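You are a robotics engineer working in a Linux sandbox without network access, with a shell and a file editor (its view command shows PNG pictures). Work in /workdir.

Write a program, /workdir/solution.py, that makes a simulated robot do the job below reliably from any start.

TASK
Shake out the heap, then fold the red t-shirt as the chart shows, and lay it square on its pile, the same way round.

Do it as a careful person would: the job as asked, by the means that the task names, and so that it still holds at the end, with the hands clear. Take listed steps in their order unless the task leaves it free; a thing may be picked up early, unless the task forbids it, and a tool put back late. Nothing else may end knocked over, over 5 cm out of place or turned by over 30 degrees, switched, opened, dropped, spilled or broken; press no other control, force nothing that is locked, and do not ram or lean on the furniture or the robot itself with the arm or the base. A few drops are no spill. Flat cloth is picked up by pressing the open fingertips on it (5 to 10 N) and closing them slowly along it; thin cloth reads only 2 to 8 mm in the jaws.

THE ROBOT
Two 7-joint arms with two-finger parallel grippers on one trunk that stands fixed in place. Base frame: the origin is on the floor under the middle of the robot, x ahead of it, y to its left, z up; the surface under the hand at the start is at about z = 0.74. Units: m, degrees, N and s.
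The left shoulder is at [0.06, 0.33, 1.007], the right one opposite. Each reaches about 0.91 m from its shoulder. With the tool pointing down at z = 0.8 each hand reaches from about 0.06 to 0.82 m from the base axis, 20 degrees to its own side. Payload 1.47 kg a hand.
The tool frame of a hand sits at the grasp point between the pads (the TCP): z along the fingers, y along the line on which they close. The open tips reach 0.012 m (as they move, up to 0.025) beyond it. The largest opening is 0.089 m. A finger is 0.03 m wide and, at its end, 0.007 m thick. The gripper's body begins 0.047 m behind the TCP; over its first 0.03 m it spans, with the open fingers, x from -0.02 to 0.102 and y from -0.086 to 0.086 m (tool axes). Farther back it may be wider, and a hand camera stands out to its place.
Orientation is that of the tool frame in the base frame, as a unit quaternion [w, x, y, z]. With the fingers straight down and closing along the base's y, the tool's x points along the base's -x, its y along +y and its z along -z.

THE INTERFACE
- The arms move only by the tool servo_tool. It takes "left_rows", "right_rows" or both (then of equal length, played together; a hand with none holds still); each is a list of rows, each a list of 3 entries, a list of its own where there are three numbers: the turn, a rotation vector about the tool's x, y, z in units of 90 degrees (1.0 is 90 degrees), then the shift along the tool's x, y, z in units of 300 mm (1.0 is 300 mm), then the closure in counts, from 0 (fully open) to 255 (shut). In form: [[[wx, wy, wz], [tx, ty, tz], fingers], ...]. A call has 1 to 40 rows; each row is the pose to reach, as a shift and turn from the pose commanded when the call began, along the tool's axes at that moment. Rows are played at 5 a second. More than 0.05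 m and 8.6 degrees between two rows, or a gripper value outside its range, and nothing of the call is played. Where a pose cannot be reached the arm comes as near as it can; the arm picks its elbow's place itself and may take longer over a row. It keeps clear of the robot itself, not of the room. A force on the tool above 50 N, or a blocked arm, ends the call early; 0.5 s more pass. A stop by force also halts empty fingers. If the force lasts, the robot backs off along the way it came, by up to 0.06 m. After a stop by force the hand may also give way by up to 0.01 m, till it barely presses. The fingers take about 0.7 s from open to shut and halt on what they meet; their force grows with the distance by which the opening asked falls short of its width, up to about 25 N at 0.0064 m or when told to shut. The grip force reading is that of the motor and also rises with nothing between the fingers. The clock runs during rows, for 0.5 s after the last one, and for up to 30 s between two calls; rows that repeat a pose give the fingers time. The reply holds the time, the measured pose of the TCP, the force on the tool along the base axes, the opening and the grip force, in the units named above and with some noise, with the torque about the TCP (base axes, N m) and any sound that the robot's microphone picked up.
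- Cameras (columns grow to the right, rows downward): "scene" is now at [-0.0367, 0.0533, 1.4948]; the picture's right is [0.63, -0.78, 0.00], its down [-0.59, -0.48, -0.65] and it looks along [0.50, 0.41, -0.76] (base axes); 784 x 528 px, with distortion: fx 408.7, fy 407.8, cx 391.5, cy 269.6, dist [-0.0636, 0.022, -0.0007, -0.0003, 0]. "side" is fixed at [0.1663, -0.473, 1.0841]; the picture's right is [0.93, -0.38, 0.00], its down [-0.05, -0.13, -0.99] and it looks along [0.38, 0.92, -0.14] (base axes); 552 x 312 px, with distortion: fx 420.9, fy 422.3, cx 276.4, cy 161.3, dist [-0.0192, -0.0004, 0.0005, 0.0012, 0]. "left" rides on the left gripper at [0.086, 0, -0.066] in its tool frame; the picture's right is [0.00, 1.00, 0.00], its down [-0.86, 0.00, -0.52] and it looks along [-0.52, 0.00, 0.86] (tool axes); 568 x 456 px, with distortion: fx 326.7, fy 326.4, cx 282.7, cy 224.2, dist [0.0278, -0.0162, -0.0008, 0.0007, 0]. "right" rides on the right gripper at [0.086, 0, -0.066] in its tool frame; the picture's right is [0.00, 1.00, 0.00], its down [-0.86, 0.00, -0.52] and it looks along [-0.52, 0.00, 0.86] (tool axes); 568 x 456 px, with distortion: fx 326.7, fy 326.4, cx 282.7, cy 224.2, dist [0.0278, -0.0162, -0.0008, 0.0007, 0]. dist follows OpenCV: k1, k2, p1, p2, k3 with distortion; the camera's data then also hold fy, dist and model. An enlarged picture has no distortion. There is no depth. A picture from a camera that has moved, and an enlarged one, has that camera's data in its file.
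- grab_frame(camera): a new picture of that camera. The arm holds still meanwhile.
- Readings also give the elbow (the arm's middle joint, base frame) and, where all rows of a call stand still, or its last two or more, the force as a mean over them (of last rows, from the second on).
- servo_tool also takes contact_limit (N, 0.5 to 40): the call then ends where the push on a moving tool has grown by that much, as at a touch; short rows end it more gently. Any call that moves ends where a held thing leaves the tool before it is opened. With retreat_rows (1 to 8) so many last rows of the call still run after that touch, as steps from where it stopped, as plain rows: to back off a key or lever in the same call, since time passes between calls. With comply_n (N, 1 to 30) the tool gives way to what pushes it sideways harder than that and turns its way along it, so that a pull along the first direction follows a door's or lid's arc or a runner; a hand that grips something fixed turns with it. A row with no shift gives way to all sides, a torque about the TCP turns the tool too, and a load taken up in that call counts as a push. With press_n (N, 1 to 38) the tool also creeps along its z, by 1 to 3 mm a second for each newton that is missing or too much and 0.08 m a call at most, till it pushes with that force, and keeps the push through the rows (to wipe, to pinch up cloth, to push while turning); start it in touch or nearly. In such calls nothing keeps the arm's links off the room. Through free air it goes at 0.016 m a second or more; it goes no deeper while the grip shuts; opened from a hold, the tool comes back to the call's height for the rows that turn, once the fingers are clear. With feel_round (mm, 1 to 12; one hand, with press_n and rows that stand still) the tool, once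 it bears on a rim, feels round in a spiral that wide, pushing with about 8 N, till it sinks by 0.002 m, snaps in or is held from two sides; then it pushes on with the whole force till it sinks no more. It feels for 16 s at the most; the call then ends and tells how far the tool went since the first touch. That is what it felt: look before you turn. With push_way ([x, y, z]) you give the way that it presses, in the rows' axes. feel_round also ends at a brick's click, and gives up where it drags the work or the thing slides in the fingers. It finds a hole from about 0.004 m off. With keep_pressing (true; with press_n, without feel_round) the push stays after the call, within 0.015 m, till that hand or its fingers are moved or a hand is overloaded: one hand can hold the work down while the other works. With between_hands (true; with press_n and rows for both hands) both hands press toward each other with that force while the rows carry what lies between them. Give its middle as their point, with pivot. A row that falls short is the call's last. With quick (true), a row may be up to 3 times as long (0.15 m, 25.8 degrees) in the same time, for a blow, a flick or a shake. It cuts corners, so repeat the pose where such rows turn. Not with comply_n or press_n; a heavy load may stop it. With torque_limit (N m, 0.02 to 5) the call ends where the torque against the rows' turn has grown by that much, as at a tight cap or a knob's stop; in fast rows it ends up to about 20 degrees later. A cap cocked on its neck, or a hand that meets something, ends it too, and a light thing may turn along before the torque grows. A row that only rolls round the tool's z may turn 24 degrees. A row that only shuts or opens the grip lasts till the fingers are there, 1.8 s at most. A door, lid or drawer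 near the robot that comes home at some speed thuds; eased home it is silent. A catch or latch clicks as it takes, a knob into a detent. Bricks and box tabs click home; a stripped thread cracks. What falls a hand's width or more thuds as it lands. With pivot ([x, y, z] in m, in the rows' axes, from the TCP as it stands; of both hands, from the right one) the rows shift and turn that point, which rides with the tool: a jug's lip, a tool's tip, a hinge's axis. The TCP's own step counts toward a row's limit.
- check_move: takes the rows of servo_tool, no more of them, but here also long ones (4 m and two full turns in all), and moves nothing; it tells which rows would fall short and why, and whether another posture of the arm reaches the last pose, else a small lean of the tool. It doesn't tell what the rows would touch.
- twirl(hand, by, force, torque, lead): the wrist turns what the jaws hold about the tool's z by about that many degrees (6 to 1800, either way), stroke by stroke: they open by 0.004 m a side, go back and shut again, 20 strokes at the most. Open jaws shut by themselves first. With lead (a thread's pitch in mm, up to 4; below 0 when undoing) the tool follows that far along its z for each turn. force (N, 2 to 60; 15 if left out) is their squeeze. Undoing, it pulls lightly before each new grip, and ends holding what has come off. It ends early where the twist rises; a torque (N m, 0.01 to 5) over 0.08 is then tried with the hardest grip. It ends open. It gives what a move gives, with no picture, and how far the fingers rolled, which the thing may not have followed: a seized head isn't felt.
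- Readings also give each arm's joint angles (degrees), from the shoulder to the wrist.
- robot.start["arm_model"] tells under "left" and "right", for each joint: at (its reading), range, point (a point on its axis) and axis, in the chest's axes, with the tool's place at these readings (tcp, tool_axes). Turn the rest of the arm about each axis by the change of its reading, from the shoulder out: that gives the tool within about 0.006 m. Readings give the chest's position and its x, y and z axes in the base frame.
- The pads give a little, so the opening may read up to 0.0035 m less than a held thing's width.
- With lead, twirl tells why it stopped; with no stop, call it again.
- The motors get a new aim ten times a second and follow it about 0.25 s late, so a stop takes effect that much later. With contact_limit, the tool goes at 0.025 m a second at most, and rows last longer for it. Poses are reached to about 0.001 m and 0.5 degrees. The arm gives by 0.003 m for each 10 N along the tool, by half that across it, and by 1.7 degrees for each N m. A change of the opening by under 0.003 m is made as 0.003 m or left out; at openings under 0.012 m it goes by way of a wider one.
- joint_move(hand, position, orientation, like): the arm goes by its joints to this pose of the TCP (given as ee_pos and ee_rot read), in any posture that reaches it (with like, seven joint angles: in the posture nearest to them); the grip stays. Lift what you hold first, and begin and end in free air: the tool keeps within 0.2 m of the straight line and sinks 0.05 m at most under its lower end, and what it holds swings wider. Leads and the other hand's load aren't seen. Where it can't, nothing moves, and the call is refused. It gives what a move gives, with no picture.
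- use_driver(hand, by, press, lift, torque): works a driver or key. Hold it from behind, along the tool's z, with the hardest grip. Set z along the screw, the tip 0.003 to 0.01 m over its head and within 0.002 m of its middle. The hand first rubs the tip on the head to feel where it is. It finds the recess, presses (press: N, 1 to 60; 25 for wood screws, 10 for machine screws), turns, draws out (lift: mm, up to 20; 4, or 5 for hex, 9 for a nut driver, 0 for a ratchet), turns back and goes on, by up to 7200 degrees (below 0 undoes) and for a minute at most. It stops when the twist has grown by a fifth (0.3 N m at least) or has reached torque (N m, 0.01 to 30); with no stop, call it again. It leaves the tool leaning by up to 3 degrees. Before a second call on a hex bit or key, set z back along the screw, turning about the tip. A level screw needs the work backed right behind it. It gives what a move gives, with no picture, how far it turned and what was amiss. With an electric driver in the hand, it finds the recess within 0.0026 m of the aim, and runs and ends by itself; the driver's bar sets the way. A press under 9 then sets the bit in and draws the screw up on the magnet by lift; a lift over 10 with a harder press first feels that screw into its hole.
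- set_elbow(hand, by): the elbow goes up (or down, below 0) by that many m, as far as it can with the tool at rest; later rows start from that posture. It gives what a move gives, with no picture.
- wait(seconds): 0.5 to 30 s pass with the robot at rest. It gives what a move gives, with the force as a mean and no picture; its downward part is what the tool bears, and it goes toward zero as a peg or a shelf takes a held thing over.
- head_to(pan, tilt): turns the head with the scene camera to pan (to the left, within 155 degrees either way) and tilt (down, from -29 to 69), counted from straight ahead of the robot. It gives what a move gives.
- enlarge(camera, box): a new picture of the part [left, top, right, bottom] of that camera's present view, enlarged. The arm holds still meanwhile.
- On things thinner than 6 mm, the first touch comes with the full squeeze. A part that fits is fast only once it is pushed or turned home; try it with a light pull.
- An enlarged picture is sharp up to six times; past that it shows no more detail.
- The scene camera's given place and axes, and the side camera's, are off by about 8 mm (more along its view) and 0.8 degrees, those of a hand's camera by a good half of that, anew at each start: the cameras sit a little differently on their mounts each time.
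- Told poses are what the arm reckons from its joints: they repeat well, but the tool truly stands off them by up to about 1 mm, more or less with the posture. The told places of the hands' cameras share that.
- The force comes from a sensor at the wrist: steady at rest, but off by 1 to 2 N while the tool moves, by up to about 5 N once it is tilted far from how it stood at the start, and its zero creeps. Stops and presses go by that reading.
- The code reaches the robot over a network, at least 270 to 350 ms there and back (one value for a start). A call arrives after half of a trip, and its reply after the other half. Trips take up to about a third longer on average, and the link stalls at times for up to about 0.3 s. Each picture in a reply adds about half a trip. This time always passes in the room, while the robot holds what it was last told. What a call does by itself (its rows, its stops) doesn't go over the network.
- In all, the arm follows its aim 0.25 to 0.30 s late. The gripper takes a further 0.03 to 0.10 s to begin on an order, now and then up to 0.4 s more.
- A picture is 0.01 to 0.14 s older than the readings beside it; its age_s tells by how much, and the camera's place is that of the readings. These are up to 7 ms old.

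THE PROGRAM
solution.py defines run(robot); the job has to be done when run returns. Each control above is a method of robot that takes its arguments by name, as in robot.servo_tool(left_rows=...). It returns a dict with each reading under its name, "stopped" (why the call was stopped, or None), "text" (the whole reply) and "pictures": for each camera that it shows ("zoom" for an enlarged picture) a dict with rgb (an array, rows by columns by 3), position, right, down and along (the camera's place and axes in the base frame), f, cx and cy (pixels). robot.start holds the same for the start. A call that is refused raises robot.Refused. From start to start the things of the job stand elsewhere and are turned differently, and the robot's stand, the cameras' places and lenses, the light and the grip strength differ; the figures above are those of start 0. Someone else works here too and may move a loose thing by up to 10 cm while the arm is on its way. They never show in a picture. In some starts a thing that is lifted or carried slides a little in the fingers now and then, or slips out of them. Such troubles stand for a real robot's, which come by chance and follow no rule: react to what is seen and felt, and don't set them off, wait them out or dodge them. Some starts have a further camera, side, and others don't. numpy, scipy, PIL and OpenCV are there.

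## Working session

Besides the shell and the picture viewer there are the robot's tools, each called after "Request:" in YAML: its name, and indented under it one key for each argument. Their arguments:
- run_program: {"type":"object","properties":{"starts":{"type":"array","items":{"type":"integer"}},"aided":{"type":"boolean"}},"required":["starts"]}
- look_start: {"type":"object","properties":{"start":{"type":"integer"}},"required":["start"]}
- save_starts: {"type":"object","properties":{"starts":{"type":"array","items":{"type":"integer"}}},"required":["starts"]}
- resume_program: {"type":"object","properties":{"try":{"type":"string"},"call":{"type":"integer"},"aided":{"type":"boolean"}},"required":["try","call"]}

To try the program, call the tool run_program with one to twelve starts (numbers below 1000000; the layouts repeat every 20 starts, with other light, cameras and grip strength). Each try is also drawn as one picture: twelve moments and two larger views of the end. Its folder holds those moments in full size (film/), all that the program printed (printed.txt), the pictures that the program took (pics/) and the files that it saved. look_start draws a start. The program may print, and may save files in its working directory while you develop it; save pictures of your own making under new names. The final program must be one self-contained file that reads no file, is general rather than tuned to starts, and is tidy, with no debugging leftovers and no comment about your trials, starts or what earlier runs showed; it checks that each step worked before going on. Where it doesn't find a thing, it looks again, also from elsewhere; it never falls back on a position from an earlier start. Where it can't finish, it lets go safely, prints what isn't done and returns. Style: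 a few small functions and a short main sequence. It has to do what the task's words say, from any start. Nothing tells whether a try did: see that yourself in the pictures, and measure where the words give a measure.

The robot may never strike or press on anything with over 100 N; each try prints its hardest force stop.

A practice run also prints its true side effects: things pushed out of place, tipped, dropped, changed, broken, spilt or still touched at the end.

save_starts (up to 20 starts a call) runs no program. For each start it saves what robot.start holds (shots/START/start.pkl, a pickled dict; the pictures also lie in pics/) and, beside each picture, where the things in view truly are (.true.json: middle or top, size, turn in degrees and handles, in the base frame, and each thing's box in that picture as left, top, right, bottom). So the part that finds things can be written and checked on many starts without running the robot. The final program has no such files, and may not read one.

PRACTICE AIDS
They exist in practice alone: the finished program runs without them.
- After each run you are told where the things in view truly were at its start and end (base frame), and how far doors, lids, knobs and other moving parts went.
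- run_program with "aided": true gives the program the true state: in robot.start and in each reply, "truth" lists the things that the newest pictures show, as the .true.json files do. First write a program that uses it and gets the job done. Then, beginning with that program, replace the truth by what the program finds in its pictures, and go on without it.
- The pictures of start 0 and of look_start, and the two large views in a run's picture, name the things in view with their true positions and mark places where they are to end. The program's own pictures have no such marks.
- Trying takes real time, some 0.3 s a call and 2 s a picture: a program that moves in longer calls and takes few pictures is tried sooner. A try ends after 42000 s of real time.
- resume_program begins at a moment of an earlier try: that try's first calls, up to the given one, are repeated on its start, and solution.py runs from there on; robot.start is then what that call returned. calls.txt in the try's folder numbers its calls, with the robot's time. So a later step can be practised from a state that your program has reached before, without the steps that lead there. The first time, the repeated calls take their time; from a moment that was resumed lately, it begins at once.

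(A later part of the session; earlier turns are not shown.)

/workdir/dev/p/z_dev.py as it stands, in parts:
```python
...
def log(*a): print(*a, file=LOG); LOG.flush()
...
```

Request:
run_program:
  starts: [0,1,2,5,7,9,11,14,3,4,6,8]
  aided: true

```text
start 0: the program crashed; ended at 101 s after 48 calls; force stops 1, the hardest at 52 N; side effects: none; picture: runs/009_start0/film.png
truly, at the start (base frame, m): red t-shirt middle [0.443, 0.434, 0.772], its own corners (two of the hem, then the upper outer ends) [[0.364, 0.43, 0.741], [0.436, 0.439, 0.741], [0.492, 0.336, 0.741], [0.388, 0.511, 0.741]], the middle of its top edge [0.527, 0.412, 0.745], 20% lying open; folded red t-shirt middle [0.465, 0.06, 0.779], turned -86.0 degrees; folded red t-shirt middle [0.477, 0.066, 0.758], turned -89.0 degrees; shirt board middle [0.47, 0.065, 0.746], turned -87.0 degrees
truly, at the end (base frame, m): red t-shirt middle [0.452, 0.476, 0.765], its own corners (two of the hem, then the upper outer ends) [[0.286, 0.509, 0.758], [0.515, 0.515, 0.805], [0.633, 0.43, 0.745], [0.295, 0.447, 0.754]], the middle of its top edge [0.474, 0.457, 0.742], 21% lying open
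Not done: a move fell short
Traceback (most recent call last):
  File "solution.py", line 642, in run
    frame, mask = spread(arms, eyes)
                  ~~~~~~^^^^^^^^^^^^
  File "solution.py", line 535, in spread
    lay_crosswise(hold)
    ~~~~~~~~~~~~~^^^^^^
  File "solution.py", line 485, in lay_crosswise
    hold.carry(*[hold.both(np.array([0.44, y]), height, line) for y, height, line in
    ~~~~~~~~~~^^^^^^^^^^^^^^^^^^^^^^^^^^^^^^^^^^^^^^^^^^^^^^^^^^^^^^^^^^^^^^^^^^^^^^
  File "solution.py", line 428, in carry
    self.arms.move(*legs, speed=speed)
    ~~~~~~~~~~~~~~^^^^^^^^^^^^^^^^^^^^
  File "solution.py", line 119, in move
    self.play(path[first:first + 40], options)
    ~~~~~~~~~^^^^^^^^^^^^^^^^^^^^^^^^^^^^^^^^^
  File "solution.py", line 138, in play
    raise Setback(self.state['stopped'] or 'a move fell short')
<run_path>.Setback: a move fell short

During handling of the above exception, another exception occurred:

Traceback (most recent call last):
  File "solution.py", line 655, in run
    let_go(arms)
    ~~~~~~^^^^^^
  File "solution.py", line 437, in let_go
    arms.move(leg(0, 0.003, rows=2), {'rows': 1}, leg(0.035, 0.01), leg(0.035, max(0.02, TABLE + 0.12 - arms.at[hands[0]].tip[2])))
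    ~~~~~~~~~^^^^^^^^^^^^^^^^^^^^^^^^^^^^^^^^^^^^^^^^^^^^^^^^^^^^^^^^^^^^^^^^^^^^^^^^^^^^^^^^^^^^^^^^^^^^^^^^^^^^^^^^^^^^^^^^^^^^^^
  File "solution.py", line 119, in move
    self.play(path[first:first + 40], options)
    ~~~~~~~~~^^^^^^^^^^^^^^^^^^^^^^^^^^^^^^^^^
  File "solution.py", line 138, in play
    raise Setback(self.state['stopped'] or 'a move fell short')
<run_path>.Setback: stopped in row 5 (right hand): the force on the tool passed its limit at 52 N (the readings are from after the stop) (hand on the other arm); the commanded pose is now the measured one

start 1: the program crashed; ended at 103 s after 49 calls; force stops 0; side effects: none; picture: runs/009_start1/film.png
truly, at the start (base frame, m): red t-shirt middle [0.443, 0.434, 0.772], its own corners (two of the hem, then the upper outer ends) [[0.364, 0.43, 0.741], [0.436, 0.439, 0.741], [0.492, 0.336, 0.741], [0.388, 0.511, 0.741]], the middle of its top edge [0.527, 0.412, 0.745], 20% lying open; folded red t-shirt middle [0.392, 0.055, 0.779], turned -74.0 degrees; folded red t-shirt middle [0.402, 0.066, 0.758], turned -77.0 degrees; shirt board middle [0.396, 0.06, 0.746], turned -75.0 degrees
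truly, at the end (base frame, m): red t-shirt middle [0.453, 0.465, 0.76], its own corners (two of the hem, then the upper outer ends) [[0.328, 0.514, 0.774], [0.533, 0.499, 0.799], [0.598, 0.437, 0.745], [0.261, 0.454, 0.742]], the middle of its top edge [0.464, 0.455, 0.742], 25% lying open
Not done: a move fell short
Traceback (most recent call last):
  File "solution.py", line 642, in run
    frame, mask = spread(arms, eyes)
                  ~~~~~~^^^^^^^^^^^^
  File "solution.py", line 535, in spread
    lay_crosswise(hold)
    ~~~~~~~~~~~~~^^^^^^
  File "solution.py", line 485, in lay_crosswise
    hold.carry(*[hold.both(np.array([0.44, y]), height, line) for y, height, line in
    ~~~~~~~~~~^^^^^^^^^^^^^^^^^^^^^^^^^^^^^^^^^^^^^^^^^^^^^^^^^^^^^^^^^^^^^^^^^^^^^^
  File "solution.py", line 428, in carry
    self.arms.move(*legs, speed=speed)
    ~~~~~~~~~~~~~~^^^^^^^^^^^^^^^^^^^^
  File "solution.py", line 119, in move
    self.play(path[first:first + 40], options)
    ~~~~~~~~~^^^^^^^^^^^^^^^^^^^^^^^^^^^^^^^^^
  File "solution.py", line 138, in play
    raise Setback(self.state['stopped'] or 'a move fell short')
<run_path>.Setback: a move fell short

During handling of the above exception, another exception occurred:

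Traceback (most recent call last):
  File "solution.py", line 655, in run
    let_go(arms)
    ~~~~~~^^^^^^
  File "solution.py", line 437, in let_go
    arms.move(leg(0, 0.003, rows=2), {'rows': 1}, leg(0.035, 0.01), leg(0.035, max(0.02, TABLE + 0.12 - arms.at[hands[0]].tip[2])))
    ~~~~~~~~~^^^^^^^^^^^^^^^^^^^^^^^^^^^^^^^^^^^^^^^^^^^^^^^^^^^^^^^^^^^^^^^^^^^^^^^^^^^^^^^^^^^^^^^^^^^^^^^^^^^^^^^^^^^^^^^^^^^^^^
  File "solution.py", line 119, in move
    self.play(path[first:first + 40], options)
    ~~~~~~~~~^^^^^^^^^^^^^^^^^^^^^^^^^^^^^^^^^
  File "solution.py", line 138, in play
    raise Setback(self.state['stopped'] or 'a move fell short')
<run_path>.Setback: a move fell short

start 2: the program ran to its end; ended at 204 s after 111 calls; force stops 0; side effects: none; picture: runs/009_start2/film.png
truly, at the start (base frame, m): red t-shirt middle [0.443, 0.434, 0.772], its own corners (two of the hem, then the upper outer ends) [[0.364, 0.43, 0.741], [0.436, 0.439, 0.741], [0.492, 0.336, 0.741], [0.388, 0.511, 0.741]], the middle of its top edge [0.527, 0.412, 0.745], 20% lying open; folded red t-shirt middle [0.457, 0.074, 0.779], turned -86.0 degrees; folded red t-shirt middle [0.469, 0.08, 0.758], turned -89.0 degrees; shirt board middle [0.462, 0.079, 0.746], turned -88.0 degrees
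truly, at the end (base frame, m): red t-shirt middle [0.452, 0.084, 0.793], its own corners (two of the hem, then the upper outer ends) [[0.478, 0.201, 0.742], [0.547, -0.023, 0.765], [0.468, 0.054, 0.814], [0.503, 0.202, 0.746]], the middle of its top edge [0.577, 0.027, 0.785], 38% lying open; folded red t-shirt middle [0.457, 0.074, 0.779], turned -86.0 degrees; folded red t-shirt middle [0.469, 0.08, 0.758], turned -89.0 degrees; shirt board middle [0.462, 0.079, 0.746], turned -88.0 degrees

start 5: the program crashed; ended at 87 s after 37 calls; force stops 0; side effects: none; picture: runs/009_start5/film.png
truly, at the start (base frame, m): red t-shirt middle [0.443, 0.434, 0.772], its own corners (two of the hem, then the upper outer ends) [[0.364, 0.43, 0.741], [0.436, 0.439, 0.741], [0.492, 0.336, 0.741], [0.388, 0.511, 0.741]], the middle of its top edge [0.527, 0.412, 0.745], 20% lying open; folded red t-shirt middle [0.455, 0.039, 0.779], turned -94.0 degrees; folded red t-shirt middle [0.465, 0.039, 0.758], turned -97.0 degrees; shirt board middle [0.46, 0.044, 0.746], turned -95.0 degrees
truly, at the end (base frame, m): red t-shirt middle [0.482, 0.47, 0.763], its own corners (two of the hem, then the upper outer ends) [[0.578, 0.513, 0.82], [0.333, 0.544, 0.759], [0.28, 0.444, 0.741], [0.621, 0.486, 0.741]], the middle of its top edge [0.475, 0.502, 0.742], 25% lying open
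Not done: a move fell short
Traceback (most recent call last):
  File "solution.py", line 642, in run
    frame, mask = spread(arms, eyes)
                  ~~~~~~^^^^^^^^^^^^
  File "solution.py", line 535, in spread
    lay_crosswise(hold)
    ~~~~~~~~~~~~~^^^^^^
  File "solution.py", line 485, in lay_crosswise
    hold.carry(*[hold.both(np.array([0.44, y]), height, line) for y, height, line in
    ~~~~~~~~~~^^^^^^^^^^^^^^^^^^^^^^^^^^^^^^^^^^^^^^^^^^^^^^^^^^^^^^^^^^^^^^^^^^^^^^
  File "solution.py", line 428, in carry
    self.arms.move(*legs, speed=speed)
    ~~~~~~~~~~~~~~^^^^^^^^^^^^^^^^^^^^
  File "solution.py", line 119, in move
    self.play(path[first:first + 40], options)
    ~~~~~~~~~^^^^^^^^^^^^^^^^^^^^^^^^^^^^^^^^^
  File "solution.py", line 138, in play
    raise Setback(self.state['stopped'] or 'a move fell short')
<run_path>.Setback: a move fell short

During handling of the above exception, another exception occurred:

Traceback (most recent call last):
  File "solution.py", line 655, in run
    let_go(arms)
    ~~~~~~^^^^^^
  File "solution.py", line 437, in let_go
    arms.move(leg(0, 0.003, rows=2), {'rows': 1}, leg(0.035, 0.01), leg(0.035, max(0.02, TABLE + 0.12 - arms.at[hands[0]].tip[2])))
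    ~~~~~~~~~^^^^^^^^^^^^^^^^^^^^^^^^^^^^^^^^^^^^^^^^^^^^^^^^^^^^^^^^^^^^^^^^^^^^^^^^^^^^^^^^^^^^^^^^^^^^^^^^^^^^^^^^^^^^^^^^^^^^^^
  File "solution.py", line 119, in move
    self.play(path[first:first + 40], options)
    ~~~~~~~~~^^^^^^^^^^^^^^^^^^^^^^^^^^^^^^^^^
  File "solution.py", line 138, in play
    raise Setback(self.state['stopped'] or 'a move fell short')
<run_path>.Setback: stopped in row 4 (left hand): the arm was blocked (arm near the other arm); the commanded pose is now the measured one

start 7: the program crashed; ended at 103 s after 48 calls; force stops 0; side effects: none; picture: runs/009_start7/film.png
truly, at the start (base frame, m): red t-shirt middle [0.443, 0.434, 0.772], its own corners (two of the hem, then the upper outer ends) [[0.364, 0.43, 0.741], [0.436, 0.439, 0.741], [0.492, 0.336, 0.741], [0.388, 0.511, 0.741]], the middle of its top edge [0.527, 0.412, 0.745], 20% lying open; folded red t-shirt middle [0.456, 0.071, 0.779], turned -63.0 degrees; folded red t-shirt middle [0.463, 0.076, 0.758], turned -66.0 degrees; shirt board middle [0.458, 0.078, 0.746], turned -65.0 degrees
truly, at the end (base frame, m): red t-shirt middle [0.443, 0.463, 0.761], its own corners (two of the hem, then the upper outer ends) [[0.306, 0.484, 0.781], [0.522, 0.436, 0.774], [0.619, 0.442, 0.741], [0.252, 0.431, 0.746]], the middle of its top edge [0.447, 0.464, 0.743], 26% lying open
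Not done: a move fell short
Traceback (most recent call last):
  File "solution.py", line 642, in run
    frame, mask = spread(arms, eyes)
                  ~~~~~~^^^^^^^^^^^^
  File "solution.py", line 535, in spread
    lay_crosswise(hold)
    ~~~~~~~~~~~~~^^^^^^
  File "solution.py", line 485, in lay_crosswise
    hold.carry(*[hold.both(np.array([0.44, y]), height, line) for y, height, line in
    ~~~~~~~~~~^^^^^^^^^^^^^^^^^^^^^^^^^^^^^^^^^^^^^^^^^^^^^^^^^^^^^^^^^^^^^^^^^^^^^^
  File "solution.py", line 428, in carry
    self.arms.move(*legs, speed=speed)
    ~~~~~~~~~~~~~~^^^^^^^^^^^^^^^^^^^^
  File "solution.py", line 119, in move
    self.play(path[first:first + 40], options)
    ~~~~~~~~~^^^^^^^^^^^^^^^^^^^^^^^^^^^^^^^^^
  File "solution.py", line 138, in play
    raise Setback(self.state['stopped'] or 'a move fell short')
<run_path>.Setback: a move fell short

During handling of the above exception, another exception occurred:

Traceback (most recent call last):
  File "solution.py", line 655, in run
    let_go(arms)
    ~~~~~~^^^^^^
  File "solution.py", line 437, in let_go
    arms.move(leg(0, 0.003, rows=2), {'rows': 1}, leg(0.035, 0.01), leg(0.035, max(0.02, TABLE + 0.12 - arms.at[hands[0]].tip[2])))
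    ~~~~~~~~~^^^^^^^^^^^^^^^^^^^^^^^^^^^^^^^^^^^^^^^^^^^^^^^^^^^^^^^^^^^^^^^^^^^^^^^^^^^^^^^^^^^^^^^^^^^^^^^^^^^^^^^^^^^^^^^^^^^^^^
  File "solution.py", line 119, in move
    self.play(path[first:first + 40], options)
    ~~~~~~~~~^^^^^^^^^^^^^^^^^^^^^^^^^^^^^^^^^
  File "solution.py", line 138, in play
    raise Setback(self.state['stopped'] or 'a move fell short')
<run_path>.Setback: a move fell short

start 9: the program ran to its end; ended at 49 s after 27 calls; force stops 0; side effects: none; picture: runs/009_start9/film.png
truly, at the start (base frame, m): red t-shirt middle [0.443, 0.434, 0.772], its own corners (two of the hem, then the upper outer ends) [[0.364, 0.43, 0.741], [0.436, 0.439, 0.741], [0.492, 0.336, 0.741], [0.388, 0.511, 0.741]], the middle of its top edge [0.527, 0.412, 0.745], 20% lying open; folded red t-shirt middle [0.391, 0.067, 0.779], turned -83.0 degrees; folded red t-shirt middle [0.402, 0.077, 0.758], turned -85.0 degrees; shirt board middle [0.395, 0.072, 0.746], turned -84.0 degrees
truly, at the end (base frame, m): red t-shirt middle [0.402, 0.209, 0.781], its own corners (two of the hem, then the upper outer ends) [[0.454, 0.229, 0.741], [0.413, 0.12, 0.84], [0.283, 0.186, 0.748], [0.43, 0.291, 0.741]], the middle of its top edge [0.441, 0.158, 0.827], 21% lying open; folded red t-shirt middle [0.391, 0.067, 0.779], turned -83.0 degrees; folded red t-shirt middle [0.402, 0.077, 0.758], turned -85.0 degrees; shirt board middle [0.395, 0.072, 0.746], turned -84.0 degrees
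Not done: stopped in row 6 (left hand): the held thing left the tool; the commanded pose is now the measured one

start 11: the program crashed; ended at 105 s after 48 calls; force stops 0; side effects: none; picture: runs/009_start11/film.png
truly, at the start (base frame, m): red t-shirt middle [0.443, 0.434, 0.772], its own corners (two of the hem, then the upper outer ends) [[0.364, 0.43, 0.741], [0.436, 0.439, 0.741], [0.492, 0.336, 0.741], [0.388, 0.511, 0.741]], the middle of its top edge [0.527, 0.412, 0.745], 20% lying open; folded red t-shirt middle [0.381, 0.058, 0.779], turned -99.0 degrees; folded red t-shirt middle [0.39, 0.055, 0.758], turned -102.0 degrees; shirt board middle [0.386, 0.062, 0.746], turned -101.0 degrees
truly, at the end (base frame, m): red t-shirt middle [0.474, 0.471, 0.76], its own corners (two of the hem, then the upper outer ends) [[0.284, 0.472, 0.754], [0.535, 0.389, 0.744], [0.662, 0.441, 0.75], [0.302, 0.471, 0.749]], the middle of its top edge [0.519, 0.452, 0.743], 26% lying open
Not done: a move fell short
Traceback (most recent call last):
  File "solution.py", line 642, in run
    frame, mask = spread(arms, eyes)
                  ~~~~~~^^^^^^^^^^^^
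  File "solution.py", line 535, in spread
    lay_crosswise(hold)
    ~~~~~~~~~~~~~^^^^^^
  File "solution.py", line 485, in lay_crosswise
    hold.carry(*[hold.both(np.array([0.44, y]), height, line) for y, height, line in
    ~~~~~~~~~~^^^^^^^^^^^^^^^^^^^^^^^^^^^^^^^^^^^^^^^^^^^^^^^^^^^^^^^^^^^^^^^^^^^^^^
  File "solution.py", line 428, in carry
    self.arms.move(*legs, speed=speed)
    ~~~~~~~~~~~~~~^^^^^^^^^^^^^^^^^^^^
  File "solution.py", line 119, in move
    self.play(path[first:first + 40], options)
    ~~~~~~~~~^^^^^^^^^^^^^^^^^^^^^^^^^^^^^^^^^
  File "solution.py", line 138, in play
    raise Setback(self.state['stopped'] or 'a move fell short')
<run_path>.Setback: a move fell short

During handling of the above exception, another exception occurred:

Traceback (most recent call last):
  File "solution.py", line 655, in run
    let_go(arms)
    ~~~~~~^^^^^^
  File "solution.py", line 437, in let_go
    arms.move(leg(0, 0.003, rows=2), {'rows': 1}, leg(0.035, 0.01), leg(0.035, max(0.02, TABLE + 0.12 - arms.at[hands[0]].tip[2])))
    ~~~~~~~~~^^^^^^^^^^^^^^^^^^^^^^^^^^^^^^^^^^^^^^^^^^^^^^^^^^^^^^^^^^^^^^^^^^^^^^^^^^^^^^^^^^^^^^^^^^^^^^^^^^^^^^^^^^^^^^^^^^^^^^
  File "solution.py", line 119, in move
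    self.play(path[first:first + 40], options)
    ~~~~~~~~~^^^^^^^^^^^^^^^^^^^^^^^^^^^^^^^^^
  File "solution.py", line 138, in play
    raise Setback(self.state['stopped'] or 'a move fell short')
<run_path>.Setback: stopped in row 3 (left hand): the arm was blocked (upper arm on the other arm); the commanded pose is now the measured one

start 14: the program ran to its end; ended at 181 s after 104 calls; force stops 0; side effects: none; picture: runs/009_start14/film.png
truly, at the start (base frame, m): red t-shirt middle [0.443, 0.434, 0.772], its own corners (two of the hem, then the upper outer ends) [[0.364, 0.43, 0.741], [0.436, 0.439, 0.741], [0.492, 0.336, 0.741], [0.388, 0.511, 0.741]], the middle of its top edge [0.527, 0.412, 0.745], 20% lying open; folded red t-shirt middle [0.419, 0.039, 0.779], turned -87.0 degrees; folded red t-shirt middle [0.43, 0.044, 0.758], turned -90.0 degrees; shirt board middle [0.424, 0.044, 0.746], turned -88.0 degrees
truly, at the end (base frame, m): red t-shirt middle [0.393, 0.042, 0.805], its own corners (two of the hem, then the upper outer ends) [[0.476, 0.151, 0.777], [0.506, -0.008, 0.795], [0.413, 0.032, 0.813], [0.433, 0.081, 0.802]], the middle of its top edge [0.497, 0.049, 0.802], 28% lying open; folded red t-shirt middle [0.419, 0.039, 0.779], turned -87.0 degrees; folded red t-shirt middle [0.43, 0.044, 0.758], turned -90.0 degrees; shirt board middle [0.424, 0.044, 0.746], turned -88.0 degrees

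start 3: the program crashed; ended at 75 s after 37 calls; force stops 0; side effects: club shirt is still touched; picture: runs/009_start3/film.png
truly, at the start (base frame, m): red t-shirt middle [0.437, 0.416, 0.772], its own corners (two of the hem, then the upper outer ends) [[0.516, 0.421, 0.741], [0.444, 0.412, 0.741], [0.387, 0.514, 0.741], [0.492, 0.339, 0.741]], the middle of its top edge [0.353, 0.438, 0.745], 20% lying open; folded red t-shirt middle [0.352, 0.03, 0.779], turned -89.0 degrees; folded red t-shirt middle [0.362, 0.034, 0.758], turned -92.0 degrees; shirt board middle [0.358, 0.035, 0.746], turned -90.0 degrees
truly, at the end (base frame, m): red t-shirt middle [0.24, 0.442, 0.775], its own corners (two of the hem, then the upper outer ends) [[0.332, 0.484, 0.749], [0.271, 0.483, 0.756], [0.344, 0.392, 0.741], [0.22, 0.378, 0.759]], the middle of its top edge [0.194, 0.463, 0.741], 16% lying open
Not done: a move fell short
Traceback (most recent call last):
  File "solution.py", line 642, in run
    frame, mask = spread(arms, eyes)
                  ~~~~~~^^^^^^^^^^^^
  File "solution.py", line 535, in spread
    lay_crosswise(hold)
    ~~~~~~~~~~~~~^^^^^^
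  File "solution.py", line 485, in lay_crosswise
    hold.carry(*[hold.both(np.array([0.44, y]), height, line) for y, height, line in
    ~~~~~~~~~~^^^^^^^^^^^^^^^^^^^^^^^^^^^^^^^^^^^^^^^^^^^^^^^^^^^^^^^^^^^^^^^^^^^^^^
  File "solution.py", line 428, in carry
    self.arms.move(*legs, speed=speed)
    ~~~~~~~~~~~~~~^^^^^^^^^^^^^^^^^^^^
  File "solution.py", line 119, in move
    self.play(path[first:first + 40], options)
    ~~~~~~~~~^^^^^^^^^^^^^^^^^^^^^^^^^^^^^^^^^
  File "solution.py", line 138, in play
    raise Setback(self.state['stopped'] or 'a move fell short')
<run_path>.Setback: a move fell short

During handling of the above exception, another exception occurred:

Traceback (most recent call last):
  File "solution.py", line 655, in run
    let_go(arms)
    ~~~~~~^^^^^^
  File "solution.py", line 437, in let_go
    arms.move(leg(0, 0.003, rows=2), {'rows': 1}, leg(0.035, 0.01), leg(0.035, max(0.02, TABLE + 0.12 - arms.at[hands[0]].tip[2])))
    ~~~~~~~~~^^^^^^^^^^^^^^^^^^^^^^^^^^^^^^^^^^^^^^^^^^^^^^^^^^^^^^^^^^^^^^^^^^^^^^^^^^^^^^^^^^^^^^^^^^^^^^^^^^^^^^^^^^^^^^^^^^^^^^
  File "solution.py", line 119, in move
    self.play(path[first:first + 40], options)
    ~~~~~~~~~^^^^^^^^^^^^^^^^^^^^^^^^^^^^^^^^^
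  File "solution.py", line 138, in play
    raise Setback(self.state['stopped'] or 'a move fell short')
<run_path>.Setback: stopped in row 4 (left hand): the arm was blocked (upper arm on the other arm); the commanded pose is now the measured one

start 4: the program crashed; ended at 124 s after 49 calls; force stops 0; side effects: none; picture: runs/009_start4/film.png
truly, at the start (base frame, m): red t-shirt middle [0.437, 0.416, 0.772], its own corners (two of the hem, then the upper outer ends) [[0.516, 0.42, 0.741], [0.444, 0.411, 0.741], [0.388, 0.514, 0.741], [0.492, 0.339, 0.741]], the middle of its top edge [0.353, 0.438, 0.745], 20% lying open; folded red t-shirt middle [0.466, 0.052, 0.779], turned -91.0 degrees; folded red t-shirt middle [0.476, 0.054, 0.758], turned -94.0 degrees; shirt board middle [0.471, 0.057, 0.746], turned -93.0 degrees
truly, at the end (base frame, m): red t-shirt middle [0.483, 0.477, 0.763], its own corners (two of the hem, then the upper outer ends) [[0.471, 0.551, 0.752], [0.316, 0.458, 0.748], [0.309, 0.469, 0.748], [0.666, 0.464, 0.746]], the middle of its top edge [0.52, 0.485, 0.742], 28% lying open
Not done: a move fell short
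Traceback (most recent call last):
  File "solution.py", line 642, in run
    frame, mask = spread(arms, eyes)
                  ~~~~~~^^^^^^^^^^^^
  File "solution.py", line 535, in spread
    lay_crosswise(hold)
    ~~~~~~~~~~~~~^^^^^^
  File "solution.py", line 485, in lay_crosswise
    hold.carry(*[hold.both(np.array([0.44, y]), height, line) for y, height, line in
    ~~~~~~~~~~^^^^^^^^^^^^^^^^^^^^^^^^^^^^^^^^^^^^^^^^^^^^^^^^^^^^^^^^^^^^^^^^^^^^^^
  File "solution.py", line 428, in carry
    self.arms.move(*legs, speed=speed)
    ~~~~~~~~~~~~~~^^^^^^^^^^^^^^^^^^^^
  File "solution.py", line 119, in move
    self.play(path[first:first + 40], options)
    ~~~~~~~~~^^^^^^^^^^^^^^^^^^^^^^^^^^^^^^^^^
  File "solution.py", line 138, in play
    raise Setback(self.state['stopped'] or 'a move fell short')
<run_path>.Setback: a move fell short

During handling of the above exception, another exception occurred:

Traceback (most recent call last):
  File "solution.py", line 655, in run
    let_go(arms)
    ~~~~~~^^^^^^
  File "solution.py", line 437, in let_go
    arms.move(leg(0, 0.003, rows=2), {'rows': 1}, leg(0.035, 0.01), leg(0.035, max(0.02, TABLE + 0.12 - arms.at[hands[0]].tip[2])))
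    ~~~~~~~~~^^^^^^^^^^^^^^^^^^^^^^^^^^^^^^^^^^^^^^^^^^^^^^^^^^^^^^^^^^^^^^^^^^^^^^^^^^^^^^^^^^^^^^^^^^^^^^^^^^^^^^^^^^^^^^^^^^^^^^
  File "solution.py", line 119, in move
    self.play(path[first:first + 40], options)
    ~~~~~~~~~^^^^^^^^^^^^^^^^^^^^^^^^^^^^^^^^^
  File "solution.py", line 138, in play
    raise Setback(self.state['stopped'] or 'a move fell short')
<run_path>.Setback: stopped in row 2 (left hand): the arm was blocked (arm near the other arm); the commanded pose is now the measured one

start 6: the program crashed; ended at 40 s after 23 calls; force stops 0; side effects: none; picture: runs/009_start6/film.png
truly, at the start (base frame, m): red t-shirt middle [0.437, 0.416, 0.772], its own corners (two of the hem, then the upper outer ends) [[0.516, 0.42, 0.741], [0.444, 0.411, 0.741], [0.388, 0.514, 0.741], [0.492, 0.339, 0.741]], the middle of its top edge [0.353, 0.438, 0.745], 20% lying open; folded red t-shirt middle [0.403, 0.077, 0.779], turned -106.0 degrees; folded red t-shirt middle [0.413, 0.078, 0.758], turned -108.0 degrees; shirt board middle [0.41, 0.08, 0.746], turned -107.0 degrees
truly, at the end (base frame, m): red t-shirt middle [0.441, 0.382, 0.756], its own corners (two of the hem, then the upper outer ends) [[0.361, 0.34, 0.742], [0.544, 0.508, 0.743], [0.386, 0.548, 0.742], [0.396, 0.193, 0.752]], the middle of its top edge [0.443, 0.396, 0.758], 33% lying open; folded red t-shirt middle [0.403, 0.077, 0.779], turned -106.0 degrees; folded red t-shirt middle [0.413, 0.078, 0.758], turned -108.0 degrees; shirt board middle [0.41, 0.08, 0.746], turned -107.0 degrees
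Not done: stopped in row 6 (right hand): the arm was blocked; the commanded pose is now the measured one
Traceback (most recent call last):
  File "solution.py", line 642, in run
    frame, mask = spread(arms, eyes)
                  ~~~~~~^^^^^^^^^^^^
  File "solution.py", line 524, in spread
    shake_by_ends(arms, assign([Spot(end + 0.02 * unit(way), way) for end, way in zip(ends, inward)]))
    ~~~~~~~~~~~~~^^^^^^^^^^^^^^^^^^^^^^^^^^^^^^^^^^^^^^^^^^^^^^^^^^^^^^^^^^^^^^^^^^^^^^^^^^^^^^^^^^^^^
  File "solution.py", line 470, in shake_by_ends
    lift_and_shake(hold, 78, 0.46, 0.46)
    ~~~~~~~~~~~~~~^^^^^^^^^^^^^^^^^^^^^^
  File "solution.py", line 464, in lift_and_shake
    hold.carry(*[low, hold.both(SHAKING_PLACE, height, line)] * 3, {'rows': 2}, speed=0.7)
    ~~~~~~~~~~^^^^^^^^^^^^^^^^^^^^^^^^^^^^^^^^^^^^^^^^^^^^^^^^^^^^^^^^^^^^^^^^^^^^^^^^^^^^
  File "solution.py", line 428, in carry
    self.arms.move(*legs, speed=speed)
    ~~~~~~~~~~~~~~^^^^^^^^^^^^^^^^^^^^
  File "solution.py", line 119, in move
    self.play(path[first:first + 40], options)
    ~~~~~~~~~^^^^^^^^^^^^^^^^^^^^^^^^^^^^^^^^^
  File "solution.py", line 138, in play
    raise Setback(self.state['stopped'] or 'a move fell short')
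<run_path>.Setback: stopped in row 6 (right hand): the arm was blocked; the commanded pose is now the measured one

During handling of the above exception, another exception occurred:

Traceback (most recent call last):
  File "solution.py", line 655, in run
    let_go(arms)
    ~~~~~~^^^^^^
  File "solution.py", line 437, in let_go
    arms.move(leg(0, 0.003, rows=2), {'rows': 1}, leg(0.035, 0.01), leg(0.035, max(0.02, TABLE + 0.12 - arms.at[hands[0]].tip[2])))
    ~~~~~~~~~^^^^^^^^^^^^^^^^^^^^^^^^^^^^^^^^^^^^^^^^^^^^^^^^^^^^^^^^^^^^^^^^^^^^^^^^^^^^^^^^^^^^^^^^^^^^^^^^^^^^^^^^^^^^^^^^^^^^^^
  File "solution.py", line 119, in move
    self.play(path[first:first + 40], options)
    ~~~~~~~~~^^^^^^^^^^^^^^^^^^^^^^^^^^^^^^^^^
  File "solution.py", line 138, in play
    raise Setback(self.state['stopped'] or 'a move fell short')
<run_path>.Setback: a move fell short

start 8: the program crashed; ended at 121 s after 50 calls; force stops 0; side effects: none; picture: runs/009_start8/film.png
truly, at the start (base frame, m): red t-shirt middle [0.437, 0.416, 0.772], its own corners (two of the hem, then the upper outer ends) [[0.516, 0.42, 0.741], [0.444, 0.411, 0.741], [0.388, 0.514, 0.741], [0.492, 0.339, 0.741]], the middle of its top edge [0.353, 0.438, 0.745], 20% lying open; folded red t-shirt middle [0.482, 0.077, 0.779], turned -101.0 degrees; folded red t-shirt middle [0.491, 0.075, 0.758], turned -104.0 degrees; shirt board middle [0.488, 0.081, 0.746], turned -102.0 degrees
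truly, at the end (base frame, m): red t-shirt middle [0.459, 0.468, 0.761], its own corners (two of the hem, then the upper outer ends) [[0.533, 0.5, 0.793], [0.319, 0.421, 0.765], [0.26, 0.459, 0.746], [0.635, 0.444, 0.741]], the middle of its top edge [0.455, 0.483, 0.741], 25% lying open
Not done: a move fell short
Traceback (most recent call last):
  File "solution.py", line 642, in run
    frame, mask = spread(arms, eyes)
                  ~~~~~~^^^^^^^^^^^^
  File "solution.py", line 535, in spread
    lay_crosswise(hold)
    ~~~~~~~~~~~~~^^^^^^
  File "solution.py", line 485, in lay_crosswise
    hold.carry(*[hold.both(np.array([0.44, y]), height, line) for y, height, line in
    ~~~~~~~~~~^^^^^^^^^^^^^^^^^^^^^^^^^^^^^^^^^^^^^^^^^^^^^^^^^^^^^^^^^^^^^^^^^^^^^^
  File "solution.py", line 428, in carry
    self.arms.move(*legs, speed=speed)
    ~~~~~~~~~~~~~~^^^^^^^^^^^^^^^^^^^^
  File "solution.py", line 119, in move
    self.play(path[first:first + 40], options)
    ~~~~~~~~~^^^^^^^^^^^^^^^^^^^^^^^^^^^^^^^^^
  File "solution.py", line 138, in play
    raise Setback(self.state['stopped'] or 'a move fell short')
<run_path>.Setback: a move fell short

During handling of the above exception, another exception occurred:

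Traceback (most recent call last):
  File "solution.py", line 655, in run
    let_go(arms)
    ~~~~~~^^^^^^
  File "solution.py", line 437, in let_go
    arms.move(leg(0, 0.003, rows=2), {'rows': 1}, leg(0.035, 0.01), leg(0.035, max(0.02, TABLE + 0.12 - arms.at[hands[0]].tip[2])))
    ~~~~~~~~~^^^^^^^^^^^^^^^^^^^^^^^^^^^^^^^^^^^^^^^^^^^^^^^^^^^^^^^^^^^^^^^^^^^^^^^^^^^^^^^^^^^^^^^^^^^^^^^^^^^^^^^^^^^^^^^^^^^^^^
  File "solution.py", line 119, in move
    self.play(path[first:first + 40], options)
    ~~~~~~~~~^^^^^^^^^^^^^^^^^^^^^^^^^^^^^^^^^
  File "solution.py", line 138, in play
    raise Setback(self.state['stopped'] or 'a move fell short')
<run_path>.Setback: a move fell short
```

```bash
cd /workdir; cat > dev/lg.sh <<'E'
#!/bin/bash
# brief log: lg.sh dir
grep -vE "^      truth|^  File|^    [ ~^a-z(]|^Traceback" $1/log.txt | sed -E "s/ \{'quick': True\}/ Q/; s/np.float64//g; s/array//g; s/, /,/g; s/  +/ /g" | cut -c1-${2:-210}
E
chmod +x dev/lg.sh; dev/lg.sh runs/009_start0 | tail -n +5; grep -h ASTRAY runs/009_start{0,5,3,6}/log.txt | cut -c1-330; grep -E "print cells|hem misfit|^place|^pile" runs/009_start*/log.txt | sed -E 's/runs.009_//; s/.log.txt//; s/np.float64//g; s/array//g' | cut -c1-150
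```

```text
pile Pile(frame=Frame(origin=([0.468,0.062]),angle=(3.0127832889556885)),size=([0.218,0.18 ]),height=(0.03911157352336059)) skew [-0.008 -0.006]
 t18.9 r46 n6 Q |l [0.45 0.47 1.254] e1 F[-0.8,0.6,0.1] o0.0889 q[10,-26,-23,98,-4,82,-13] |r [ 0.4 -0.22 1.069] e1 F[-0.1,0.2,0.1] o0.0889 q[18,-23,0,121,0,83,-2]
 hem misfit 2.4 None
ends [[0.494 0.323]
 [0.378 0.532]] [93.20546807254928,-61.79583862554305]
 t22.7 r69 n12 Q |l [0.387 0.513 0.767] e1 F[0.1,0.0,0.6] o0.0449 q[8,5,-42,147,30,34,-31] |r [0.49 0.343 0.771] e4 F[0.1,-0.7,-0.3] o0.0452 q[45,64,18,61,0,32,-2]
 t24.7 r123 n5 {'press_n': 7} |l [0.39 0.514 0.746] e8 F[-1.2,0.8,4.8] o0.0456 q[7,10,-40,146,38,32,-37] |r [0.495 0.348 0.753] e8 F[-0.3,-1.8,4.4] o0.0456 q[46,67,17,57,-1,32,-2]
 t26.6 r201 n3 {'press_n': 7} |l [0.398 0.494 0.743] e3 F[0.2,-0.8,5.1] o0.0066 q[8,9,-38,147,39,31,-35] |r [0.483 0.352 0.748] e2 F[1.6,-3.0,7.0] o0.0031 q[46,67,17,58,-1,31,-2]
 t29.4 r316 n8 Q |l [0.438 0.481 1.199] e3 F[-0.2,-0.5,0.0] o0.0066 q[12,4,-43,70,13,116,-42] |r [0.404 0.32 1.204] e4 F[-0.1,-0.1,-0.2] o0.0027 q[55,25,9,60,1,56,55]
 t30.7 r360 n2 |l [0.443 0.505 1.197] e3 F[0.3,-0.4,-0.1] o0.0066 q[16,-4,-38,77,-2,106,-38] |r [0.4 0.296 1.204] e4 F[-0.1,-0.5,0.1] o0.0027 q[56,23,8,60,-3,62,57]
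 t31.7 r393 n1 |l [0.448 0.53 1.197] e3 F[0.1,0.3,0.1] o0.0066 q[14,1,-41,73,1,106,-43] |r [0.394 0.272 1.202] e5 F[-0.2,0.2,-0.4] o0.0027 q[56,22,7,59,-3,68,56]
 t32.9 r428 n1 |l [0.453 0.554 1.196] e4 F[0.4,-0.7,0.1] o0.0066 q[10,5,-44,69,4,107,-48] |r [0.389 0.247 1.203] e4 F[0.1,-0.1,-0.2] o0.0027 q[55,20,7,58,-2,74,56]
 t34.0 r460 n1 |l [0.456 0.567 1.197] e3 F[-0.3,0.2,-0.4] o0.0066 q[8,8,-45,67,6,108,-50] |r [0.386 0.235 1.201] e5 F[-0.2,0.0,-0.9] o0.0027 q[55,19,7,59,-2,76,55]
 t35.0 r495 n1 |l [0.459 0.579 1.197] e3 F[-0.3,-0.1,-0.1] o0.0066 q[5,11,-46,64,8,109,-53] |r [0.384 0.223 1.2 ] e5 F[0.0,0.5,-0.4] o0.0027 q[55,21,7,55,-2,82,55]
 t36.2 r531 n1 |l [0.462 0.591 1.197] e3 F[-0.2,-0.8,-0.1] o0.0066 q[2,14,-46,60,10,110,-55] |r [0.381 0.21 1.201] e4 F[0.3,0.9,-0.4] o0.0027 q[54,21,7,54,-3,85,55]
 t37.2 r561 n1 |l [0.464 0.602 1.196] e4 F[-0.7,-3.1,0.1] o0.0066 q[-1,17,-46,57,13,111,-57] |r [0.378 0.199 1.2 ] e5 F[0.5,3.2,-0.1] o0.0031 q[54,20,7,54,-2,88,54]
 t40.0 r647 n8 Q |l [0.465 0.602 1.197] e4 F[-0.8,-2.9,0.8] o0.0066 q[-1,17,-46,57,13,111,-57] |r [0.379 0.198 1.2 ] e5 F[0.5,2.4,0.4] o0.0031 q[53,20,8,54,-3,87,54]
 t43.5 r745 n13 Q |l [0.616 0.62 0.775] e5 F[-0.4,-2.3,1.1] o0.0066 q[-2,48,-35,84,30,58,-60] |r [0.527 0.219 0.778] e6 F[0.3,2.8,0.2] o0.0031 q[45,56,7,62,-6,54,46]
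 t44.5 r777 n1 |l [0.614 0.615 0.772] e4 F[-0.1,-0.9,0.2] o0.0066 q[-1,47,-35,86,30,57,-60] |r [0.529 0.225 0.772] e6 F[-0.1,1.0,0.2] o0.0027 q[46,57,7,62,-6,53,46]
 t47.5 r817 n6 |l [0.615 0.614 0.89 ] e5 F[0.0,0.2,0.5] o0.0503 q[-1,38,-37,80,23,70,-56] |r [0.527 0.221 0.892] e5 F[0.0,0.2,0.0] o0.0499 q[46,49,7,56,-6,67,46]
 t50.7 r822 n7 Q |l [0.451 0.471 1.252] e3 F[-0.4,0.6,-0.1] o0.0889 q[18,-28,-28,98,-8,82,-11] |r [ 0.4 -0.219 1.067] e4 F[0.0,-0.1,0.1] o0.0889 q[25,-23,-6,121,-2,83,0]
 hem misfit 0.4 (([0.348,0.648]),([0.302,0.34 ]))
 t54.7 r838 n13 Q |l [0.366 0.624 0.755] e3 F[0.0,0.3,0.4] o0.0351 q[-10,14,-33,138,14,32,27] |r [0.325 0.357 0.758] e4 F[0.2,-0.1,0.1] o0.0351 q[60,59,15,62,-16,50,-6]
 t56.5 r862 n5 {'press_n': 7} |l [0.368 0.626 0.743] e3 F[-1.0,-1.0,7.7] o0.0355 q[-11,16,-31,138,17,29,25] |r [0.326 0.36 0.745] e5 F[-1.6,-1.1,7.0] o0.0359 q[60,61,15,60,-16,49,-6]
 t58.0 r896 n3 {'press_n': 7} |l [0.384 0.622 0.743] e0 F[-1.4,1.2,5.7] o0.0035 q[-10,18,-30,136,17,30,27] |r [0.344 0.355 0.746] e2 F[-0.5,1.2,6.1] o0.0039 q[59,60,14,62,-17,47,-6]
 t61.5 r968 n9 Q |l [0.457 0.532 1.257] e3 F[0.1,-0.4,0.3] o0.0035 q[-9,17,-30,41,10,124,42] |r [0.384 0.271 1.26 ] e7 F[0.0,0.1,-0.2] o0.0035 q[48,18,19,59,-8,65,-9]
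 t66.3 r1057 n8 Q |l [0.457 0.531 1.257] e3 F[-0.1,-0.2,0.1] o0.0035 q[-8,17,-31,41,11,124,42] |r [0.383 0.27 1.262] e6 F[0.1,0.1,-0.2] o0.0035 q[48,18,20,59,-9,65,-9]
 print cells 131
 t73.2 r1215 n19 Q |l [0.573 0.298 0.751] e3 F[-0.2,0.6,1.3] o0.0035 q[-43,37,50,116,-40,46,31] |r [0.306 0.298 0.747] e5 F[0.7,0.8,3.7] o0.0031 q[64,54,7,68,-6,58,72]
 t75.8 r1264 n7 |l [0.573 0.298 0.893] e3 F[-0.3,0.0,0.4] o0.0347 q[-54,23,65,111,-24,61,20] |r [0.306 0.297 0.889] e7 F[0.1,0.4,0.5] o0.0351 q[64,46,8,59,-6,76,71]
 t78.6 r1270 n8 Q |l [0.45 0.471 1.252] e3 F[-0.5,0.5,0.6] o0.0885 q[-68,-27,26,97,28,88,-39] |r [ 0.401 -0.222 1.065] e5 F[-0.2,0.2,0.2] o0.0885 q[37,-24,-15,122,-6,82,4]
 hem misfit 0.68 (([0.28 ,0.302]),([0.592,0.291]))
 t82.9 r1293 n12 Q |l [0.299 0.323 0.756] e3 F[0.0,0.0,0.6] o0.0347 q[-31,-26,43,173,36,32,-24] |r [0.573 0.312 0.759] e6 F[-0.4,0.0,-0.1] o0.0347 q[52,66,-1,58,1,25,6]
 t84.7 r1332 n5 {'press_n': 7} |l [0.302 0.322 0.744] e2 F[-0.7,-0.2,6.3] o0.0351 q[-33,-21,45,173,35,26,-24] |r [0.576 0.316 0.751] e4 F[-0.9,-1.1,6.3] o0.0351 q[52,69,-1,54,1,26,6]
 t86.1 r1376 n3 {'press_n': 7} |l [0.303 0.341 0.745] e2 F[0.1,-2.4,9.0] o0.0062 q[-35,-21,43,173,33,26,-26] |r [0.567 0.322 0.751] e3 F[1.3,-1.3,7.2] o0.0055 q[53,68,-1,57,1,24,7]
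 t89.6 r1465 n13 Q |l [0.457 0.528 1.256] e4 F[-0.5,-1.2,0.1] o0.0055 q[-27,14,1,44,0,123,-133] |r [0.386 0.273 1.261] e7 F[0.3,0.9,-0.5] o0.0031 q[72,18,-16,60,8,64,118]
 t93.4 r1532 n8 Q |l [0.457 0.528 1.256] e4 F[-0.4,-0.9,-0.2] o0.0055 q[-26,14,-1,43,0,123,-133] |r [0.387 0.273 1.262] e6 F[0.2,0.9,-0.2] o0.0031 q[73,18,-17,60,8,64,117]
 print cells 1571
 t98.5 r1626 n19 Q |l [0.572 0.471 1.156] e438 F[-0.3,-0.1,0.2] o0.0055 q[-56,43,92,53,-50,118,-172] |r [0.311 0.46 1.168] e446 F[0.1,-0.1,-0.7] o0.0027 q[104,58,-81,52,82,53,176]
 ASTRAY time: 98.5 / left_ee_pos: [0.5721,0.4713,1.1801] / left_ee_rot: [-0.004,-0.001,1.0,0.001] / left_ft_force: [-0.3,-0.1,0.2] / left_torque: [0.01,0.05,0.01] / left_opening: 0.0055 / left_grip_force: 5.1 /
SETBACK Traceback (most recent call last):
<run_path>.Setback: a move fell short

 t100.9 r1668 n5 |l [0.572 0.472 1.187] e24 F[-0.5,-0.2,0.6] o0.0351 q[-46,44,95,40,-60,126,-174] |r [0.345 0.423 1.176] e54 F[1.0,-1.9,2.0] o0.0293 q[108,58,-89,63,91,56,167]
 STOP stopped in row 5 (right hand): the force on the tool passed its limit at 52 N (the readings are from after the stop) (hand on the other arm); the commanded pose
    ASTRAY time: 98.5 / left_ee_pos: [0.5721, 0.4713, 1.1801] / left_ee_rot: [-0.004, -0.001, 1.0, 0.001] / left_ft_force: [-0.3, -0.1, 0.2] / left_torque: [0.01, 0.05, 0.01] / left_opening: 0.0055 / left_grip_force: 5.1 / left_joint angles: [-56.2, 42.6, 92.4, 53.2, -49.8, 118.1, -171.5] / left_elbow: [0.2129, 0.4641, 1.2239] /
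    ASTRAY time: 85.2 / left_ee_pos: [0.5755, 0.4692, 1.1839] / left_ee_rot: [-0.001, 1.0, -0.002, 0.001] / left_ft_force: [-0.2, -0.8, -0.5] / left_torque: [0.11, 0.0, 0.03] / left_opening: 0.0041 / left_grip_force: 7.2 / left_joint angles: [-52.8, 32.0, 70.0, 53.4, -32.3, 111.0, 1.0] / left_elbow: [0.202, 0.436, 1.2461] / righ
    ASTRAY time: 73.0 / left_ee_pos: [0.5799, 0.4699, 1.184] / left_ee_rot: [0.001, 1.0, -0.003, 0.0] / left_ft_force: [-0.5, 0.3, -0.3] / left_torque: [-0.04, -0.02, 0.03] / left_opening: 0.0032 / left_grip_force: 28.2 / left_joint angles: [-52.1, 43.0, 90.6, 48.7, -51.2, 119.2, 7.1] / left_elbow: [0.224, 0.4551, 1.2222] / righ
    ASTRAY time: 40.3 / left_ee_pos: [0.4786, 0.5897, 1.2618] / left_ee_rot: [-0.014, 0.93, -0.368, 0.015] / left_ft_force: [-0.2, -0.3, 0.1] / left_torque: [0.04, -0.03, 0.0] / left_opening: 0.0352 / left_grip_force: 0.1 / left_joint angles: [-13.7, 23.8, -37.8, 36.9, 18.0, 120.5, -82.2] / left_elbow: [0.2039, 0.3979, 1.258] / 
start0:pile Pile(frame=Frame(origin=([0.468, 0.062]), angle=(3.0127832889556885)), size=([0.218, 0.18 ]), height=(0.03911157352336059)) skew [-0.008 -
start0:  hem misfit 2.4 None
start0:  hem misfit 0.4 (([0.348, 0.648]), ([0.302, 0.34 ]))
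start0:  print cells 131
start0:  hem misfit 0.68 (([0.28 , 0.302]), ([0.592, 0.291]))
start0:  print cells 1571
start1:pile Pile(frame=Frame(origin=([0.396, 0.056]), angle=(15.798097610473633)), size=([0.219, 0.18 ]), height=(0.042336450748945875)) skew [-0.003 
start1:  hem misfit 2.4 None
start1:  hem misfit 0.46 (([0.366, 0.645]), ([0.315, 0.342]))
start1:  print cells 433
start1:  hem misfit 0.8 (([0.284, 0.292]), ([0.601, 0.294]))
start1:  print cells 1332
start11:pile Pile(frame=Frame(origin=([0.38 , 0.059]), angle=(-9.68878173828125)), size=([0.218, 0.18 ]), height=(0.046093359005081824)) skew [ 0.001 
start11:  hem misfit 2.4 None
start11:  hem misfit 0.45 (([0.35 , 0.643]), ([0.299, 0.348]))
start11:  print cells 190
start11:  hem misfit 0.6 (([0.284, 0.298]), ([0.597, 0.292]))
start11:  print cells 1024
start14:pile Pile(frame=Frame(origin=([0.419, 0.041]), angle=(2.6022143363952637)), size=([0.22 , 0.181]), height=(0.04734449182525713)) skew [-0.    
start14:  hem misfit 2.4 None
start14:  hem misfit 0.57 (([0.372, 0.65 ]), ([0.295, 0.34 ]))
start14:  print cells 12
start14:place Frame(origin=([0.235, 0.45 ]), angle=-16.0) frame Frame(origin=([0.23 , 0.452]), angle=(-14.835273907601596)) missing 0.0360555127546398
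start2:pile Pile(frame=Frame(origin=([0.459, 0.075]), angle=(2.8623902797698975)), size=([0.218, 0.18 ]), height=(0.0520826402300375)) skew [-0.004  0
start2:  hem misfit 2.4 None
start2:  hem misfit 0.54 (([0.352, 0.653]), ([0.295, 0.34 ]))
start2:  print cells 11
start2:place Frame(origin=([0.235, 0.465]), angle=-16.0) frame Frame(origin=([0.235, 0.486]), angle=(-18.65791235541031)) missing 0.049193495504995376
start3:pile Pile(frame=Frame(origin=([0.354, 0.032]), angle=(0.0)), size=([0.22, 0.18]), height=(0.044503123110169795)) skew [0.005 0.004]
start3:  hem misfit 2.4 None
start3:  hem misfit 0.74 (([0.394, 0.672]), ([0.273, 0.376]))
start3:  print cells 2272
start4:pile Pile(frame=Frame(origin=([0.466, 0.053]), angle=(-1.6365814208984375)), size=([0.22 , 0.182]), height=(0.0393071289695176)) skew [0.002 0.
start4:  hem misfit 2.4 None
start4:  hem misfit 0.45 (([0.388, 0.656]), ([0.295, 0.368]))
start4:  print cells 3487
start4:  hem misfit 0.38 (([0.282, 0.298]), ([0.59 , 0.293]))
start4:  print cells 1789
start5:pile Pile(frame=Frame(origin=([0.457, 0.041]), angle=(-4.57391357421875)), size=([0.219, 0.18 ]), height=(0.044727721528993625)) skew [-0.006  
start5:  hem misfit 2.4 None
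start5:  hem misfit 0.49 (([0.356, 0.647]), ([0.304, 0.341]))
start5:  print cells 230
start6:pile Pile(frame=Frame(origin=([0.405, 0.078]), angle=(-15.750991821289062)), size=([0.218, 0.18 ]), height=(0.04011940384310264)) skew [-0.003 
start6:  hem misfit 2.4 None
start7:pile Pile(frame=Frame(origin=([0.457, 0.073]), angle=(25.912378311157227)), size=([0.218, 0.179]), height=(0.04483618324398042)) skew [-0.007  
start7:  hem misfit 2.4 None
start7:  hem misfit 0.44 (([0.35 , 0.651]), ([0.295, 0.346]))
start7:  print cells 419
start7:  hem misfit 0.48 (([0.284, 0.301]), ([0.598, 0.289]))
start7:  print cells 2163
start8:pile Pile(frame=Frame(origin=([0.483, 0.078]), angle=(-11.003532409667969)), size=([0.219, 0.181]), height=(0.039188150057985593)) skew [-0.001
start8:  hem misfit 2.4 None
start8:  hem misfit 0.47 (([0.378, 0.653]), ([0.295, 0.362]))
start8:  print cells 1837
start8:  hem misfit 0.35 (([0.288, 0.292]), ([0.596, 0.291]))
start8:  print cells 267
start9:pile Pile(frame=Frame(origin=([0.392, 0.068]), angle=(7.2735419273376465)), size=([0.218, 0.179]), height=(0.042013091089688426)) skew [-0.001 
start9:  hem misfit 2.4 None
```

```bash
cd /workdir; cat dev/ov.py; ls runs/009_start2/pics | grep png | tr '\n' ' '
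```

```text
import sys,glob; sys.path.insert(0,'/workdir/dev')
from vis import *; from mont import mont
def orth(f,res=0.002,box=(0.15,0.8,0.15,1.02),z=0.745,g=True):
    p=load(f); a=dict(x0=box[0],x1=box[1],y0=box[2],y1=box[3],res=res)
    im=ortho(p,z=z,**a); return (grid(im,**a) if g else im)[:,:,::-1].copy()
if __name__=='__main__':
    fs=sys.argv[3:]; w=int(sys.argv[2])
    mont([orth(f,0.87/w) for f in fs],'/workdir/dev/m1.png',int(sys.argv[1]),w,[f[5:].replace('/pics','') for f in fs])
000_left.png 000_right.png 000_scene.png 000_side.png 006_left.png 009_left.png 011_left.png 014_left.png 036_left.png 044_scene.png 045_side.png 047_side.png 052_left.png 053_side.png 059_side.png 063_left.png 070_side.png 073_left.png 080_side.png 083_left.png 089_side.png 093_left.png 099_side.png 103_left.png 109_side.png 112_left.png 113_side.png 119_side.png 123_left.png 124_side.png 130_scene.png 131_side.png 135_left.png 136_scene.png 137_side.png 
```

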